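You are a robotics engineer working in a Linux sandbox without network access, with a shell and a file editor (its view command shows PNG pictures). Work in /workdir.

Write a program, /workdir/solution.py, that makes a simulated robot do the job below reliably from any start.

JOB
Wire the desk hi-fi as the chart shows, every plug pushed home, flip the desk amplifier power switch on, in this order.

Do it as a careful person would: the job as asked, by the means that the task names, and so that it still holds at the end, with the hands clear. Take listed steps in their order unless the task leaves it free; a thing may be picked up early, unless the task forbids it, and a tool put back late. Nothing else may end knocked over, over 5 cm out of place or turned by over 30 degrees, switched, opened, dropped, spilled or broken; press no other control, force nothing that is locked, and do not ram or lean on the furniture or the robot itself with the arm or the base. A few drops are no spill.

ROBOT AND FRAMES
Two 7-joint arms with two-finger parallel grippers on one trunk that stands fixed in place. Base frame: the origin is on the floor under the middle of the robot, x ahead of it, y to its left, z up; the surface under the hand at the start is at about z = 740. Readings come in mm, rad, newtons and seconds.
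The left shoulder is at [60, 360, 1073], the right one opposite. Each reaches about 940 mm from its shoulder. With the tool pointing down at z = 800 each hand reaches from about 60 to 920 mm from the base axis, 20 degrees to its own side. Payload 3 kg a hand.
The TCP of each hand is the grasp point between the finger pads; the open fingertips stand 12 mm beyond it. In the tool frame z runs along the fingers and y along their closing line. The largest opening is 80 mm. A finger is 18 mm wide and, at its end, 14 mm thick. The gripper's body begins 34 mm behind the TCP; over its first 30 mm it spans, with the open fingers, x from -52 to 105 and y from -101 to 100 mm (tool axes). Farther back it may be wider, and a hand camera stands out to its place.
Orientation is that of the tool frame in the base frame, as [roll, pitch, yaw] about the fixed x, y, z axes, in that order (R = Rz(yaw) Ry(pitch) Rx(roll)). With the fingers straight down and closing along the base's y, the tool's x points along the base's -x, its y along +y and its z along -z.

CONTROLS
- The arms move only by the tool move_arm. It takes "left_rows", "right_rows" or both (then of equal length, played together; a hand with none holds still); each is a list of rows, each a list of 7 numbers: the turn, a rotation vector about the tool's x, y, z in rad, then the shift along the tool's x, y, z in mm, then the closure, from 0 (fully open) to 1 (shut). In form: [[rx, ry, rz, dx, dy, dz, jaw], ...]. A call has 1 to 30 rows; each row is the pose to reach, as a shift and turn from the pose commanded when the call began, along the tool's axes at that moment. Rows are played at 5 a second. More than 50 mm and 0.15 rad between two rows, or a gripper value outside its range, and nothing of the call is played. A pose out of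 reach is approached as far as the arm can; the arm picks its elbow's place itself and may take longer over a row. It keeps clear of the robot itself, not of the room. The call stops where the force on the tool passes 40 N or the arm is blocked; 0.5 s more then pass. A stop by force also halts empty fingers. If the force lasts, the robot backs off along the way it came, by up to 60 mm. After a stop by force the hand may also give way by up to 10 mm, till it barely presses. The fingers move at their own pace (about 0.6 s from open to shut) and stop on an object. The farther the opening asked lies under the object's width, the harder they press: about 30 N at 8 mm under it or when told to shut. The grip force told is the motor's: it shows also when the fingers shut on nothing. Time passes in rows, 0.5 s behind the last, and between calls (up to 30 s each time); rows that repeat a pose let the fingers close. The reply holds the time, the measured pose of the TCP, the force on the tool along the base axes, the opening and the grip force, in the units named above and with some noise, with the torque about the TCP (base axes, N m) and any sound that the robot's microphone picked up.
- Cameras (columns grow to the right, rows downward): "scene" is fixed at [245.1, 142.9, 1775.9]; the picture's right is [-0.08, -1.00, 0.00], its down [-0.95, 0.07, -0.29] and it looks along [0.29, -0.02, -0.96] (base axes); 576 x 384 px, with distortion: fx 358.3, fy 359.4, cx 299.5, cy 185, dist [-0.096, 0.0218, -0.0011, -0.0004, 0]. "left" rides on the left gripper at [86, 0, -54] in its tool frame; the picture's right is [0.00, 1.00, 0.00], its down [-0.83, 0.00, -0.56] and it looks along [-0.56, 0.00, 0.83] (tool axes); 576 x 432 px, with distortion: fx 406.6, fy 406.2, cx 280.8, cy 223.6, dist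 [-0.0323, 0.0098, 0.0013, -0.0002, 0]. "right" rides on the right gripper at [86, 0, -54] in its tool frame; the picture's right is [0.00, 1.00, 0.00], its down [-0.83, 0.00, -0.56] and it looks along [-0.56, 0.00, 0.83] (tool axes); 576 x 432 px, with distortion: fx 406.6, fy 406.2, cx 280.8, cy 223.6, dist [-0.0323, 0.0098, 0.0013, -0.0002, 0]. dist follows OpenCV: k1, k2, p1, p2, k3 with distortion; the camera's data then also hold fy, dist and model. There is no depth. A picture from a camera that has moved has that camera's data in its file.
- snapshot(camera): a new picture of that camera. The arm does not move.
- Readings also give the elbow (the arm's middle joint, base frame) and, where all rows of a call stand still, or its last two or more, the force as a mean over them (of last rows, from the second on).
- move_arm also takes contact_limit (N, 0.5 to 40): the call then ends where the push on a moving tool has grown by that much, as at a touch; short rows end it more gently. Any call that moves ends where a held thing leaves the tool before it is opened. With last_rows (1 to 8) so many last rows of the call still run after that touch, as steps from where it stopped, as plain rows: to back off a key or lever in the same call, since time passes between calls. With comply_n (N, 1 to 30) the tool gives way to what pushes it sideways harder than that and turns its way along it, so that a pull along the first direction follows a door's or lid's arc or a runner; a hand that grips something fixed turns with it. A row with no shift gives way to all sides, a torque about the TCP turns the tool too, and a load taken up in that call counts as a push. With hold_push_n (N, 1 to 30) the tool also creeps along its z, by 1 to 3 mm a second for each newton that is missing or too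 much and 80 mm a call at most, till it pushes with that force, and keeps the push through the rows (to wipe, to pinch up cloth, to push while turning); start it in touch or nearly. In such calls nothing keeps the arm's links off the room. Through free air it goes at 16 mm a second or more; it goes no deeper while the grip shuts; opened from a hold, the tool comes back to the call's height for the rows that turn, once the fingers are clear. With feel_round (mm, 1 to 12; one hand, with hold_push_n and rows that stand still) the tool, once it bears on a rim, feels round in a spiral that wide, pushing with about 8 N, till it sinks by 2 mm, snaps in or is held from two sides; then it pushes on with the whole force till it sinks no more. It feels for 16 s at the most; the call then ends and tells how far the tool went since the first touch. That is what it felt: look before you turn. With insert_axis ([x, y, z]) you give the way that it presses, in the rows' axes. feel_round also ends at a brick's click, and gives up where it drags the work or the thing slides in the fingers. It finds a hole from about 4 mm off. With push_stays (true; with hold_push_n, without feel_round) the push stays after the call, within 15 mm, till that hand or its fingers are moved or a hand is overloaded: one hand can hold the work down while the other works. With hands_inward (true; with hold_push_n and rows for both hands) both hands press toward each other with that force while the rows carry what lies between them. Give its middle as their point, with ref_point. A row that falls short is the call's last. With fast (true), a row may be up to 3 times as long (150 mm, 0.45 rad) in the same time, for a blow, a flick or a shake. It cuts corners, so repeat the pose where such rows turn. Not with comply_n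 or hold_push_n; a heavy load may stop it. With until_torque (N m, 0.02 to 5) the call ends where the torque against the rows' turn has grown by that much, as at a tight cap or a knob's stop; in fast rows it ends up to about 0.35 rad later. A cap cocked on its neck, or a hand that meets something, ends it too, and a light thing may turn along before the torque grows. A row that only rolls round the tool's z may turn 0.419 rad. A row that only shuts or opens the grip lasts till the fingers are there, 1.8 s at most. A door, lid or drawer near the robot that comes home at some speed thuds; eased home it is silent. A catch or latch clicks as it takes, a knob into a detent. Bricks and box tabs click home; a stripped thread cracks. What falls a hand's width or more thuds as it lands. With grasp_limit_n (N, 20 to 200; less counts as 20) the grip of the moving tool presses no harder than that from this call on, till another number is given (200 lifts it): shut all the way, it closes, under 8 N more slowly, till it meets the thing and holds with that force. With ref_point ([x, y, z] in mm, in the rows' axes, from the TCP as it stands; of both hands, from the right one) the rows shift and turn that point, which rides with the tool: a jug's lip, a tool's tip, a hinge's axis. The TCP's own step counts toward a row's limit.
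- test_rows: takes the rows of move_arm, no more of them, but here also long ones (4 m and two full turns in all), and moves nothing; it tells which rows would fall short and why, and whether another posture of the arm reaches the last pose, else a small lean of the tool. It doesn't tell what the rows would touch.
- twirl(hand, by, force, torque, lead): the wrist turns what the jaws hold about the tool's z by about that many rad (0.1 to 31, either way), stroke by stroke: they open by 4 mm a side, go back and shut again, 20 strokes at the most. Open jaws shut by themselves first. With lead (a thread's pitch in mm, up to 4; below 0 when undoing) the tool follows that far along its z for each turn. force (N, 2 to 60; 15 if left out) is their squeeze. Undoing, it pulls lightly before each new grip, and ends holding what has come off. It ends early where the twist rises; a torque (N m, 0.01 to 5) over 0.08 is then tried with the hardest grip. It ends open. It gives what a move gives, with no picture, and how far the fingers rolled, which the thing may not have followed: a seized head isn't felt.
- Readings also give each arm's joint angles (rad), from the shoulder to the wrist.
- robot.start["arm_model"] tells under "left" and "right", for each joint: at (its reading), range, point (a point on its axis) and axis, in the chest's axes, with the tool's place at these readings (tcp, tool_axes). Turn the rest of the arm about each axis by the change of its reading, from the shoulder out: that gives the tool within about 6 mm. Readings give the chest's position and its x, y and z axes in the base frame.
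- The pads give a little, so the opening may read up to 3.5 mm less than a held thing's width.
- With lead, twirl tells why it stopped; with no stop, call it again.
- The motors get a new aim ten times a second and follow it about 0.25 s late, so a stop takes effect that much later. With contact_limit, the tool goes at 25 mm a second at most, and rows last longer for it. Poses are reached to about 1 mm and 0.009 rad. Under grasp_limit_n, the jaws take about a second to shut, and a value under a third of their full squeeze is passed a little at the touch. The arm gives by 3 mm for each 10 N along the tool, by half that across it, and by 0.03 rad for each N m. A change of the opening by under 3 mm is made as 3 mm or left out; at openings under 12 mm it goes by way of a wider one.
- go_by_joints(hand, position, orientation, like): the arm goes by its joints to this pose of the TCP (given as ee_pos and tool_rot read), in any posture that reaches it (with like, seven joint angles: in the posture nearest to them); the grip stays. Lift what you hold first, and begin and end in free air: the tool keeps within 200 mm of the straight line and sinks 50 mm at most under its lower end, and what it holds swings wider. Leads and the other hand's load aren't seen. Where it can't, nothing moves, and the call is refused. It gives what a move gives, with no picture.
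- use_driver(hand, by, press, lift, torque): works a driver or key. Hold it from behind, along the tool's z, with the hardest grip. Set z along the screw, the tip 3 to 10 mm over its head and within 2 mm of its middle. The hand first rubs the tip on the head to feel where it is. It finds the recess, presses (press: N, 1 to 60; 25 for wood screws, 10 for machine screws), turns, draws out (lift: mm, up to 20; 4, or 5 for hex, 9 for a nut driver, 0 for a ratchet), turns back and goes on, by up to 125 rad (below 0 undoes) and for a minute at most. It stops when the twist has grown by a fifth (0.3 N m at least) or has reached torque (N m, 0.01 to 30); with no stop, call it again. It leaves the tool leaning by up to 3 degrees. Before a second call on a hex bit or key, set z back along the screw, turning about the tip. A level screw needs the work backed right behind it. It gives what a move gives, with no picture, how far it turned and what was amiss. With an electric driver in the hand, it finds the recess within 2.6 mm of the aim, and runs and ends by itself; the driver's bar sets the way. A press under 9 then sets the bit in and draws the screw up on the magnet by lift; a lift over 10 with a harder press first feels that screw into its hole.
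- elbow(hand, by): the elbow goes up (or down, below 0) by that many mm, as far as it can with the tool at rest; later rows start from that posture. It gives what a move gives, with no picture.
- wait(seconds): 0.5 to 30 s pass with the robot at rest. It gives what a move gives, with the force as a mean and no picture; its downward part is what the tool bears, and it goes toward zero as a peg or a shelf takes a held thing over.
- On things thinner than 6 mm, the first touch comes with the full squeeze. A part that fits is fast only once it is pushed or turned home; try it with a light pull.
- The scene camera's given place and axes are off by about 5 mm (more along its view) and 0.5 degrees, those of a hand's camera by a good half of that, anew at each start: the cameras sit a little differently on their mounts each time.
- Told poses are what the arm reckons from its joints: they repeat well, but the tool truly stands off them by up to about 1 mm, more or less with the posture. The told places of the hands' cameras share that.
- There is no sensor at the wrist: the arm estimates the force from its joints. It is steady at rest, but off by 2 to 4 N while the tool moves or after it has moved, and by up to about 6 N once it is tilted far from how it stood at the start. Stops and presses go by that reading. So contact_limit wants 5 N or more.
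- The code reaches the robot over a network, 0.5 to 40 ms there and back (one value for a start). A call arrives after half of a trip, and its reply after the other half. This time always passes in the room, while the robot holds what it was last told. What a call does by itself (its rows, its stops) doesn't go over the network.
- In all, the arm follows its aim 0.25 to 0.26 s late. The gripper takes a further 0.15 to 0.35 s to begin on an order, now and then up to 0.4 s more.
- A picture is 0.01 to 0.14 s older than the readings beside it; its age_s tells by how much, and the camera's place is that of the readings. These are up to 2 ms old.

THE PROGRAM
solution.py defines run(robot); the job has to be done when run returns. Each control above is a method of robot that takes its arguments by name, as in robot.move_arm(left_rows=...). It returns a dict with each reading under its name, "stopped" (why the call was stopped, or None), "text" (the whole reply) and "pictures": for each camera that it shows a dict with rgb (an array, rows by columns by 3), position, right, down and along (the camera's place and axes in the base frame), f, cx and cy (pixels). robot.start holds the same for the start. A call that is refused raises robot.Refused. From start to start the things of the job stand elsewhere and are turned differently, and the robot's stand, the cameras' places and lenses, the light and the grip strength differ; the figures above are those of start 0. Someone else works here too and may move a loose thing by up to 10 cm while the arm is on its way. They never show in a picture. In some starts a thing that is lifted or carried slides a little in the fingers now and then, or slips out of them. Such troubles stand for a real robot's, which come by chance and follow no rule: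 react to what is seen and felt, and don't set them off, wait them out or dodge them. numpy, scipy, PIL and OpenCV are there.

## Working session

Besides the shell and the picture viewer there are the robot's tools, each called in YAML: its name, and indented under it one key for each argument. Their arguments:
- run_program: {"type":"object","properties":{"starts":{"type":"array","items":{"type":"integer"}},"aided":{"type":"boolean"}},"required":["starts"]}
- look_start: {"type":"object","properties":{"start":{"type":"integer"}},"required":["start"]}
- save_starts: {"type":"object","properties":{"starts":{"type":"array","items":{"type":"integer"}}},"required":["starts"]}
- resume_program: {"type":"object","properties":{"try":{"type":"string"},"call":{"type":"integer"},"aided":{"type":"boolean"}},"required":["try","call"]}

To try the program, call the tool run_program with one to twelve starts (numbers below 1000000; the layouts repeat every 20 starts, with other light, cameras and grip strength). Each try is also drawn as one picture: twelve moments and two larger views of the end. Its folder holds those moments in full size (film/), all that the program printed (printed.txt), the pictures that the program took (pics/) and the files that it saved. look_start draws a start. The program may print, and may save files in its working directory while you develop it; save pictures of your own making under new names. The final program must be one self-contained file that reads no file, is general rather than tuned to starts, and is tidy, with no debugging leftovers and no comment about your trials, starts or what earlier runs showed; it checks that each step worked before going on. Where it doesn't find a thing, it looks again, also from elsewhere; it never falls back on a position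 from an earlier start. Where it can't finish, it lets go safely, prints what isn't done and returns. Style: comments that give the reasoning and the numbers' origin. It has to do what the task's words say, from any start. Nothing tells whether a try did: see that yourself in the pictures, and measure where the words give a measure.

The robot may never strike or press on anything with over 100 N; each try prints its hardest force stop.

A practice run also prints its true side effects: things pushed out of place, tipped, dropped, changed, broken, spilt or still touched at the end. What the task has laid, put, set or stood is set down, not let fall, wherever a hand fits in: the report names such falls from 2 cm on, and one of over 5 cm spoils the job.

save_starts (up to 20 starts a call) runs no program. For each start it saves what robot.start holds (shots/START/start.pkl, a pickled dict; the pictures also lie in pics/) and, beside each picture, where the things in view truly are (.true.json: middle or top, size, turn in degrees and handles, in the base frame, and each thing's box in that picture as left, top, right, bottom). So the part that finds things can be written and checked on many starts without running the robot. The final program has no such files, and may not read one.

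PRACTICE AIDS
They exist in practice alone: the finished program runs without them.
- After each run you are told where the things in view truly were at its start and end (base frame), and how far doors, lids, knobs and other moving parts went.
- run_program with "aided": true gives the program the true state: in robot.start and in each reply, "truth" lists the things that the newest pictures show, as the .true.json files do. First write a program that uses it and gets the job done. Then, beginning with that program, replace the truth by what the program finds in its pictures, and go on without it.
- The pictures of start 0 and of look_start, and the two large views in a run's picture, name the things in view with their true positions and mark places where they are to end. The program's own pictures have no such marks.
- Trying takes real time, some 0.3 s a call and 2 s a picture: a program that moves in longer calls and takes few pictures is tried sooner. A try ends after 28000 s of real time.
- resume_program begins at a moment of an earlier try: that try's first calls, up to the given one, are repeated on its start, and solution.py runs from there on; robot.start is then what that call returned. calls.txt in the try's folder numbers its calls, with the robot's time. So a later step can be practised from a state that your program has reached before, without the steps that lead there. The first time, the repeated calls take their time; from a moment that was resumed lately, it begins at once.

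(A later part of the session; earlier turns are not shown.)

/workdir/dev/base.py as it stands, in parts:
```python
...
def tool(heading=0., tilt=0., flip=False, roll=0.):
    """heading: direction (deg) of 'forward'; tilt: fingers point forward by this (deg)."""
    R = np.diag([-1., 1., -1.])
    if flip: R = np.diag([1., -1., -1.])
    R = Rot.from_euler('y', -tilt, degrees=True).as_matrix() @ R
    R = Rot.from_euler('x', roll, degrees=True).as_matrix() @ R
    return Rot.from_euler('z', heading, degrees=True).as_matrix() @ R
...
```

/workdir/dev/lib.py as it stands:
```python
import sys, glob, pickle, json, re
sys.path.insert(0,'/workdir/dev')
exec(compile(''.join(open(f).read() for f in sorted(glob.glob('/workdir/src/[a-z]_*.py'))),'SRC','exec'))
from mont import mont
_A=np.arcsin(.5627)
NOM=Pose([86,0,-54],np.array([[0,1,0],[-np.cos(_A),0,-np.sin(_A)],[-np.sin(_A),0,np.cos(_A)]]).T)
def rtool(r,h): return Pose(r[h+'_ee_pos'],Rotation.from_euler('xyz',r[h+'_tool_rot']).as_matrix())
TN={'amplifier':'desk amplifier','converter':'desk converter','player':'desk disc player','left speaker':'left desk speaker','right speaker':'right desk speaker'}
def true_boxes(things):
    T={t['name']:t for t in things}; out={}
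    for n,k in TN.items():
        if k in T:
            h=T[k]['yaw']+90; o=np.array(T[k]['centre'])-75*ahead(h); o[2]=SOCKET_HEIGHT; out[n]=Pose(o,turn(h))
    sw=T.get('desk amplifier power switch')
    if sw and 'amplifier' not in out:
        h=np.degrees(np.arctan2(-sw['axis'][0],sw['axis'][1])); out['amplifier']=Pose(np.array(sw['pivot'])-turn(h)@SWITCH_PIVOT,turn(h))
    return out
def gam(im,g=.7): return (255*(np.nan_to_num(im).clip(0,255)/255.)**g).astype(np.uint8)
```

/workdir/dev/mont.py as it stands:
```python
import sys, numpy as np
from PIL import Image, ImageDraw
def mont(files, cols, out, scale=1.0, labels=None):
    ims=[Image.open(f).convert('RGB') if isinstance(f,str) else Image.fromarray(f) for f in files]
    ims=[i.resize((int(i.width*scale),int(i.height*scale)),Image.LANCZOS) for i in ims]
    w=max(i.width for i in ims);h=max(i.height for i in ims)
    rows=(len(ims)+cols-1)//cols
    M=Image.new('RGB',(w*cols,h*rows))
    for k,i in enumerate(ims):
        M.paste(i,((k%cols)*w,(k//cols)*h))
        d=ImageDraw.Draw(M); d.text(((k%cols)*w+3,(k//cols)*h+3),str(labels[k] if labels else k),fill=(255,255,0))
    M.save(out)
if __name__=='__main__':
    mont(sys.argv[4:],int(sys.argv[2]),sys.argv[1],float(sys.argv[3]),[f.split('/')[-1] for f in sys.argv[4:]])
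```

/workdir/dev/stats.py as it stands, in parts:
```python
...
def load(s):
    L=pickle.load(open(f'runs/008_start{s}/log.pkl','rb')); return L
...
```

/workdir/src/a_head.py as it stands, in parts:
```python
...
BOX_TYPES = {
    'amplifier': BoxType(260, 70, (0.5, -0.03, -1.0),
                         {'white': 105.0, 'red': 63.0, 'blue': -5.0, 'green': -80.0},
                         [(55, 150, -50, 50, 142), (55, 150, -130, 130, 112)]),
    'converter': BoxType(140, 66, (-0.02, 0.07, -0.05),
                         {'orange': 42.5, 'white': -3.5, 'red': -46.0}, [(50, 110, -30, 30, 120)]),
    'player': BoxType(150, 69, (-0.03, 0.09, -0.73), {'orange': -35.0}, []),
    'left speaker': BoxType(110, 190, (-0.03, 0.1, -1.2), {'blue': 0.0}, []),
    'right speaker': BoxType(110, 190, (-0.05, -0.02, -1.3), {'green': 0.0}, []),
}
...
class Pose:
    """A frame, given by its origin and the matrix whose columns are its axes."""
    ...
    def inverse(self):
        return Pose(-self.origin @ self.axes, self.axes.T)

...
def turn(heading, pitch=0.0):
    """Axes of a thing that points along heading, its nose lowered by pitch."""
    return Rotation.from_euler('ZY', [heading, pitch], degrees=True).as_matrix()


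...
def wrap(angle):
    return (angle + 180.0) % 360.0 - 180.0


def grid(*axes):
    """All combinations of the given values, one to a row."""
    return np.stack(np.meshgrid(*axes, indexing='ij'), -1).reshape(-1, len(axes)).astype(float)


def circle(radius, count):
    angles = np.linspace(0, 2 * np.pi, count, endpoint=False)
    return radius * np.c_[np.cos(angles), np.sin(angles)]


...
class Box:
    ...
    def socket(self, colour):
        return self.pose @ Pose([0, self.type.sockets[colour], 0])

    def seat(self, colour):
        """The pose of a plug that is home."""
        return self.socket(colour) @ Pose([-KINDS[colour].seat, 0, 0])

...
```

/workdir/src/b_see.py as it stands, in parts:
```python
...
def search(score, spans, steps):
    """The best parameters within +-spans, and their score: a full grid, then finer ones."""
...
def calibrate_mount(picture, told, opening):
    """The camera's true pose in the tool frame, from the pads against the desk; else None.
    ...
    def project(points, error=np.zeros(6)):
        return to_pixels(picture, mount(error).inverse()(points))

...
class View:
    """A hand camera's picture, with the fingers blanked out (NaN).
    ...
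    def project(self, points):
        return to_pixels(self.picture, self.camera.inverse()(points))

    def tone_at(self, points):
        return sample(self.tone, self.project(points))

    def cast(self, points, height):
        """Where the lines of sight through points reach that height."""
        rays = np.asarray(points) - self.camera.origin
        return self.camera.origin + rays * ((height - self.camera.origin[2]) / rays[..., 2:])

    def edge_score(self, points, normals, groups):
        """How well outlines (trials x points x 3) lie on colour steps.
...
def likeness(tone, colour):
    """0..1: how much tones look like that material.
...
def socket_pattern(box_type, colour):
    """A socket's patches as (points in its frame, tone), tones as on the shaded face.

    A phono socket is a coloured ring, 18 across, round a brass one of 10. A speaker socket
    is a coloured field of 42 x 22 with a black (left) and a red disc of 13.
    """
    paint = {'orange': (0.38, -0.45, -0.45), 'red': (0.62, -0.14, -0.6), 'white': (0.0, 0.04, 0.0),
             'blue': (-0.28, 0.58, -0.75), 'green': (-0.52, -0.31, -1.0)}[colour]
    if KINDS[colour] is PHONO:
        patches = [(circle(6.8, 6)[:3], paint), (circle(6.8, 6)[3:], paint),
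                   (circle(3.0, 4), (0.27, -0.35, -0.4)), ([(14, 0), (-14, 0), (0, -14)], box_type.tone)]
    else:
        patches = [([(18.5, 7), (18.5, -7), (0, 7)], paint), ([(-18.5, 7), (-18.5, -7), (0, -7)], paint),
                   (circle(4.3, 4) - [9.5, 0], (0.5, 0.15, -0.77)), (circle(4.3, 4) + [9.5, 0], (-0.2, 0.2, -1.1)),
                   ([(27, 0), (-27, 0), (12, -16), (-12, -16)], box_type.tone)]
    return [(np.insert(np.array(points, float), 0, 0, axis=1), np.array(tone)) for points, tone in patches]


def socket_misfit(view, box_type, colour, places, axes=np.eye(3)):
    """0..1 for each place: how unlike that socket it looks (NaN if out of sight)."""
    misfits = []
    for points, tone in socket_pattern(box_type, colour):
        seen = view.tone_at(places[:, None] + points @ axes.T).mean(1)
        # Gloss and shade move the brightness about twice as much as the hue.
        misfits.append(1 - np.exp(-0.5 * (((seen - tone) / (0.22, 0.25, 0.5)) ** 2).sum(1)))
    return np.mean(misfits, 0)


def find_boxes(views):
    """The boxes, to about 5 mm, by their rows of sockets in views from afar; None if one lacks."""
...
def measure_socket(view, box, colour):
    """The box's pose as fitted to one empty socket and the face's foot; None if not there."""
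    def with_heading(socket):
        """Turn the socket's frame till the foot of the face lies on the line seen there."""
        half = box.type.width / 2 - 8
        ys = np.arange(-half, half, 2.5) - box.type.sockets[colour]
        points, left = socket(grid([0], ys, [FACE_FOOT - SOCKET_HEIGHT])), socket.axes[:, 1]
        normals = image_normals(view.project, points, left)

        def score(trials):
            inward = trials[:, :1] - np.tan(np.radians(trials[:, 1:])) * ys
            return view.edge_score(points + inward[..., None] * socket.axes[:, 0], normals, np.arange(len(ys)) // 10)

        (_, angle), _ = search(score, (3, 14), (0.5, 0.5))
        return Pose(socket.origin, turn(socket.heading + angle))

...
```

```bash
cd /workdir; cat > dev/rep.py <<'E'
def rep(f,a,b,n=1):
    f='/workdir/src/'+[x for x in __import__('os').listdir('/workdir/src') if x.startswith(f)][0]; s=open(f).read()
    assert s.count(a)==n,(f,s.count(a),a[:60]); open(f,'w').write(s.replace(a,b))
def cut(f,a,b,new):
    "replace from marker a up to (not incl.) marker b"
    f='/workdir/src/'+[x for x in __import__('os').listdir('/workdir/src') if x.startswith(f)][0]; s=open(f).read()
    assert s.count(a)==1,(f,s.count(a),a[:60]); i=s.index(a); j=len(s) if b is None else s.index(b,i+1); open(f,'w').write(s[:i]+new+s[j:])
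E
python3 - <<'E'
exec(open('/workdir/dev/rep.py').read())
rep('a','(0.5, -0.03, -1.0)','(0.63, -0.1, -1.27)'); rep('a','(-0.02, 0.07, -0.05)','(-0.02, 0.07, -0.1)'); rep('a','(-0.03, 0.09, -0.73)','(-0.03, 0.1, -0.83)')
rep('a','(-0.03, 0.1, -1.2)','(0.03, -0.06, -1.45)'); rep('a','(-0.05, -0.02, -1.3)','(0.03, -0.06, -1.45)')
cut('b',"    paint = {'orange'","    if KINDS[colour] is PHONO:\n        patches","""    paint = {'orange': (0.48, -0.75, -0.68), 'red': (0.9, -0.23, -0.93), 'white': (-0.02, 0.05, 0.05),
             'blue': (-0.37, 0.64, -0.75), 'green': (-0.65, -0.42, -1.0)}[colour]
""")
rep('b','(0.27, -0.35, -0.4)','(0.18, -0.3, -0.4)'); rep('b','(0.5, 0.15, -0.77)','(0.75, 0.04, -0.9)'); rep('b','(-0.2, 0.2, -1.1)','(-0.07, 0.08, -1.33)')
cut('b',"        # Gloss and shade","    return np.mean(misfits","""        # Blur and gloss wash a hue out by up to a third; shade moves the brightness by 0.4.
        spread = np.r_[0.16 + 0.35 * abs(tone[:2]), 0.45]
        misfits.append(1 - np.exp(-0.5 * (((seen - tone) / spread) ** 2).sum(1)))
""")
rep('b',"socket(grid([0], ys, [FACE_FOOT - SOCKET_HEIGHT]))","socket(grid([-4], ys, [FACE_FOOT - SOCKET_HEIGHT]))")
rep('b',"search(score, (3, 14), (0.5, 0.5))","search(score, (6, 14), (0.5, 0.5))")
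rep('b','''"""Turn the socket's frame till the foot of the face lies on the line seen there."""''','''"""Turn the socket's frame along the shadow's edge, seen some 4 before the face's foot."""''')
E
cat > src/c_plugs.py <<'E'
def plug_parts(kind):
    """A plug's convex parts as corner points: strain relief, body, then the brass."""
    def turned(*profile, y=0.0):
        return np.vstack([np.insert(circle(radius, 16) + [y, 0], 0, x, 1) for x, radius in profile])

    relief = turned((-kind.reach, 3.0), (kind.rear, 4.5))
    if kind is PHONO:
        body = turned((kind.rear, 5.8), (kind.rear + 1.5, 7), (kind.front - 1, 7), (kind.front, 6.2))
        return [relief, body, turned((kind.front, 5.5), (kind.seat, 5.5)), turned((kind.seat, 1.6), (kind.reach, 1.6))]
    corners = grid((kind.rear + 1.5, kind.front - 1.5), (-14.5, 14.5), (-5.5, 5.5))      # rounded by 1.5
    body = (corners[:, None] + 1.5 * np.vstack([np.eye(3), -np.eye(3)])).reshape(-1, 3)
    return [relief, body, *[turned((kind.front, 2), (kind.reach, 2), y=y) for y in kind.pins]]


def plug_outline(view, kind, pose):
    """The outlines of a plug's parts that show in the view: points in its frame, normals, groups."""
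    parts = plug_parts(kind)
    eye = pose.inverse()(view.camera.origin)
    points, normals, groups, nearer = [], [], [], []
    for index in sorted(range(len(parts)), key=lambda i: np.linalg.norm(parts[i].mean(0) - eye)):
        pixels = view.project(pose(parts[index])).astype(np.float32)
        hull = cv2.convexHull(pixels, returnPoints=False)[:, 0]
        for a, b in zip(hull, np.roll(hull, -1)):
            du, dv = pixels[b] - pixels[a]
            length = np.hypot(du, dv)
            count = int(np.ceil(length / 3))
            for share in (np.arange(count) + 0.5) / max(count, 1):
                pixel = (pixels[a] + share * (pixels[b] - pixels[a])).tolist()
                if all(cv2.pointPolygonTest(other, pixel, True) < -1 for other in nearer):
                    points.append(parts[index][a] + share * (parts[index][b] - parts[index][a]))
                    normals.append((dv / length, -du / length))
                    groups.append(8 * index + round(np.arctan2(dv, du) * 4 / np.pi) % 8)
        nearer.append(pixels[hull])
    return np.array(points), np.array(normals), np.array(groups)


def fit_plug(view, colour, pose, spans, steps, doubts=np.inf):
    """The plug's pose near the given one, by its outlines; None if no such plug shows there.

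    spans and steps are for x, y, z, heading and pitch in the plug's frame. A change by one
    of its doubts must pay for itself with 1 % more score.
    """
    kind = KINDS[colour]
    free = np.flatnonzero(spans)

    def changes(trials):
        full = np.zeros((len(trials), 5))
        full[:, free] = trials
        return full

    def score(trials):
        change = changes(trials)
        turns = Rotation.from_euler('ZY', change[:, 3:], degrees=True).as_matrix()
        placed = pose(points @ turns.transpose(0, 2, 1) + change[:, None, :3])
        return view.edge_score(placed, normals, groups) / (1 + 0.01 * ((change / doubts) ** 2).sum(1))

    points, normals, groups = plug_outline(view, kind, pose)
    change = changes(search(score, np.array(spans)[free], np.array(steps)[free])[0][None])[0]
    pose = pose @ Pose(change[:3], turn(*change[3:]))
    return pose if plug_shows(view, colour, pose) else None


def plug_shows(view, colour, pose):
    """Whether the body's top has the lead's colour and the strain relief is much darker."""
    kind = KINDS[colour]
    across = np.linspace(-1, 1, 5) * (kind.width / 2 - 3.5)
    body = view.tone_at(pose(grid(np.linspace(kind.rear + 3, kind.front - 3, 5), across, [5.5])))
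    relief = view.tone_at(pose(grid((kind.rear - 5, kind.rear - 3), (-1.5, 0, 1.5), [3.0])))
    if np.isnan(body[:, 0]).mean() > 0.5 or np.isnan(relief[:, 0]).mean() > 0.5:
        return False
    body, relief = np.nanmedian(body, 0), np.nanmedian(relief, 0)
    if colour == 'white':       # in the hand's shade it is no brighter than the desk, only still neutral
        return bool(np.hypot(body[0], body[1] - 0.05) < 0.2 and body[2] - relief[2] > 0.7)
    return bool(likeness(body, colour) > 0.4 and likeness(relief, 'black') > 0.4)


class DeskMap:
    """What a view from above shows in front of the boxes, on a 1 mm grid."""

    SHAPE = (360, 520)      # a little more than the camera sees from the look-down pose

    def __init__(self, view, boxes):
        self.view, self.boxes = view, boxes
        self.corner = np.round(view.camera.origin[:2] - (170, 260))
        self.cells = grid(*map(np.arange, self.SHAPE)).reshape(*self.SHAPE, 2) + self.corner
        points = np.insert(self.cells, 2, LYING, axis=2)
        tone = view.tone_at(points)
        for box in boxes.values():
            inside = box.pose.inverse()(points)
            tone[(inside[..., 0] > -1) & (abs(inside[..., 1]) < box.type.width / 2 + 30)] = np.nan
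        self.unseen = np.isnan(tone[..., 0])
        tone = np.nan_to_num(tone)
        # Brightness counts against the desk near by, since the arms throw wide soft shadows.
        light = np.clip(tone[..., 2] * 64 + 160, 0, 255).astype(np.uint8)
        tone[..., 2] -= np.where(self.unseen, 0, (cv2.medianBlur(light, 61) - 160.0) / 64)
        self.looks = {name: likeness(tone, name) for name in (*KINDS, 'brass', 'black')}
        self.leads = {}
        for colour in KINDS:
            _, labels, stats, _ = cv2.connectedComponentsWithStats((self.looks[colour] > 0.5).astype(np.uint8))
            self.leads[colour] = (labels > 0) & (stats[labels, cv2.CC_STAT_AREA] >= 20)    # less is grain

    def read(self, layer, points):
        index = np.clip(np.round(points[..., :2] - self.corner).astype(int), 0, np.subtract(self.SHAPE, 1))
        return layer[index[..., 0], index[..., 1]]

    def plugs(self, colour):
        """Poses of the loose plugs of one colour."""
        kind, own = KINDS[colour], self.looks[colour]
        half, along = kind.width / 2, np.linspace(kind.rear + 2.5, kind.front - 2.5, 6)
        template = [(0.4, own, grid(along, np.linspace(2 - half, half - 2, 5))),
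                    (-0.4, own, grid(along, (-half - 3.5, half + 3.5))),
                    (0.3, self.looks['black'], grid(np.linspace(2 - kind.reach, kind.rear - 2.5, 4), (-1.5, 0, 1.5))),
                    (0.15, self.looks['brass'], grid(np.linspace(kind.front + 3, kind.reach - 3, 5), kind.pins)),
                    (0.15, own, grid(-kind.reach - np.arange(3, 9, 2), [0]))]
        # A cord, 4.5 thick, fills under half of a square of 11.
        places = self.cells[::2, ::2][cv2.blur(own, (11, 11))[::2, ::2] > 0.5][:8000]
        headings = np.arange(-180, 180, 5)
        scores = np.array([sum(weight * self.read(layer, places[:, None] + points @ turn(heading)[:2, :2].T).mean(1)
                               for weight, layer, points in template) for heading in headings])
        seated = [self.view.cast(box.seat(colour).origin, LYING)[:2]
                  for box in self.boxes.values() if colour in box.filled]
        for place in seated:
            scores[:, np.linalg.norm(places - place, axis=1) < 9] = 0
        found = []
        while scores.size and scores.max() > PLUG_SCORE and len(found) + len(seated) < 2:
            i, j = np.unravel_index(scores.argmax(), scores.shape)
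            scores[:, np.linalg.norm(places - places[j], axis=1) < kind.width] = 0
            rough = Pose([*places[j], LYING], turn(headings[i]))
            found.append(fit_plug(self.view, colour, rough, (3, 2, 0, 8, 0), (0.7, 0.7, 1, 2, 1)) or rough)
        return found


PLUG_SCORE = 0.5


E
cat > /tmp/c.py <<'E'
exec(open('/workdir/dev/lib.py').read())
import time
E=[];out=[];miss=0;fp=0
for s in range(102,111):
    L=pickle.load(open(f'runs/008_start{s}/log.pkl','rb')); TH=[x for t,h,r in L for x in r['truth']]; TB=true_boxes(TH)
    M={h:calibrate_mount(r['pictures'][h],NOM,r[h+'_opening']) for t,h,r in L if t=='cal'}
    B=find_boxes([View(r['pictures'][h],rtool(r,h),NOM,80) for t,h,r in L if t=='survey'])
    TP={(x['name'].split()[0],*x['centre'],x['yaw']+90) for x in TH if 'plug' in x['name']}
    o=[]
    for t,h,r in L:
        v=View(r['pictures'][h],rtool(r,h),M[h],80)
        if t=='face':
          for n,b in B.items():
            for c in b.type.sockets:
                if abs(b.socket(c).origin[1]-v.tool.origin[1])<60 and n in TB:
                    p=measure_socket(v,b,c)
                    if p is None: o.append(f'{n[:3]}{c[0]} None'); continue
                    k=Pose([0,b.type.sockets[c],0]); d=(TB[n]@k).inverse()((p@k).origin); e=p.heading-TB[n].heading
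                    if abs(d[0])>3 or abs(d[1])>1.3 or abs(e)>1.3: o.append(f'{n[:3]}{c[0]} {d[0]:.1f},{d[1]:.1f},{e:.1f}')
        if t!='top': continue
        t0=time.time(); D=DeskMap(v,B)
        for c in KINDS:
            F=D.plugs(c); used=set()
            for k in TP:
                if k[0]!=c: continue
                P=Pose(k[1:4],turn(k[4])); ds=[np.linalg.norm(f.origin-P.origin) for f in F]
                if ds and min(ds)<8: i=int(np.argmin(ds)); used.add(i); E.append([*P.inverse()(F[i].origin)[:2],wrap(F[i].heading-k[4]),KINDS[c] is PHONO])
                elif not np.isnan(v.tone_at(P(grid((-27,27),(-16,16),[0])))).any(): o.append(f'miss {k}')
            o+= [f'false {c} {f.origin.round()}' for i,f in enumerate(F) if i not in used and min(np.linalg.norm(f.origin-k[1:4]) for k in TP)>8]
        if s in(102,104,106,108) and h=='right':
            im=np.full((*D.SHAPE,3),128,np.uint8); im[D.unseen]=60
            for c,q in zip(KINDS,[(255,160,0),(255,255,255),(255,0,0),(0,200,0),(0,0,255)]): im[D.leads[c]]=q
            out.append(im)
    print(s,round(time.time()-t0,1),o)
E=np.array(E)
for k in(0,1): e=E[E[:,3]==k,:3]; print(len(e),e.mean(0).round(2),e.std(0).round(2),abs(e).max(0).round(1))
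mont(out,3,'view/a.png',1)
E
python3 /tmp/c.py
```

```text
102 0.3 ['lefb -2.2,2.8,-0.3']
103 0.4 []
104 0.3 ['ampg None']
105 0.4 []
106 0.4 ['false blue [ 464. -138.  747.]']
107 0.4 ['rigg -1.6,-1.4,-0.7']
108 0.4 ['false green [ 584. -251.  747.]']
109 0.3 ['rigg -0.9,0.0,-1.9']
110 0.4 ['false green [ 515. -210.  747.]', 'false blue [ 433. -144.  747.]', 'ampw -3.4,-1.2,0.6', 'ampr -3.1,-0.7,0.6', 'rigg -3.2,0.4,-0.6']
56 [-0.07  0.28 -0.2 ] [1.07 1.02 0.86] [2.8 3.  2.8]
92 [-0.55  0.05 -1.76] [ 0.94  1.25 17.74] [  2.7   4.5 170. ]
```

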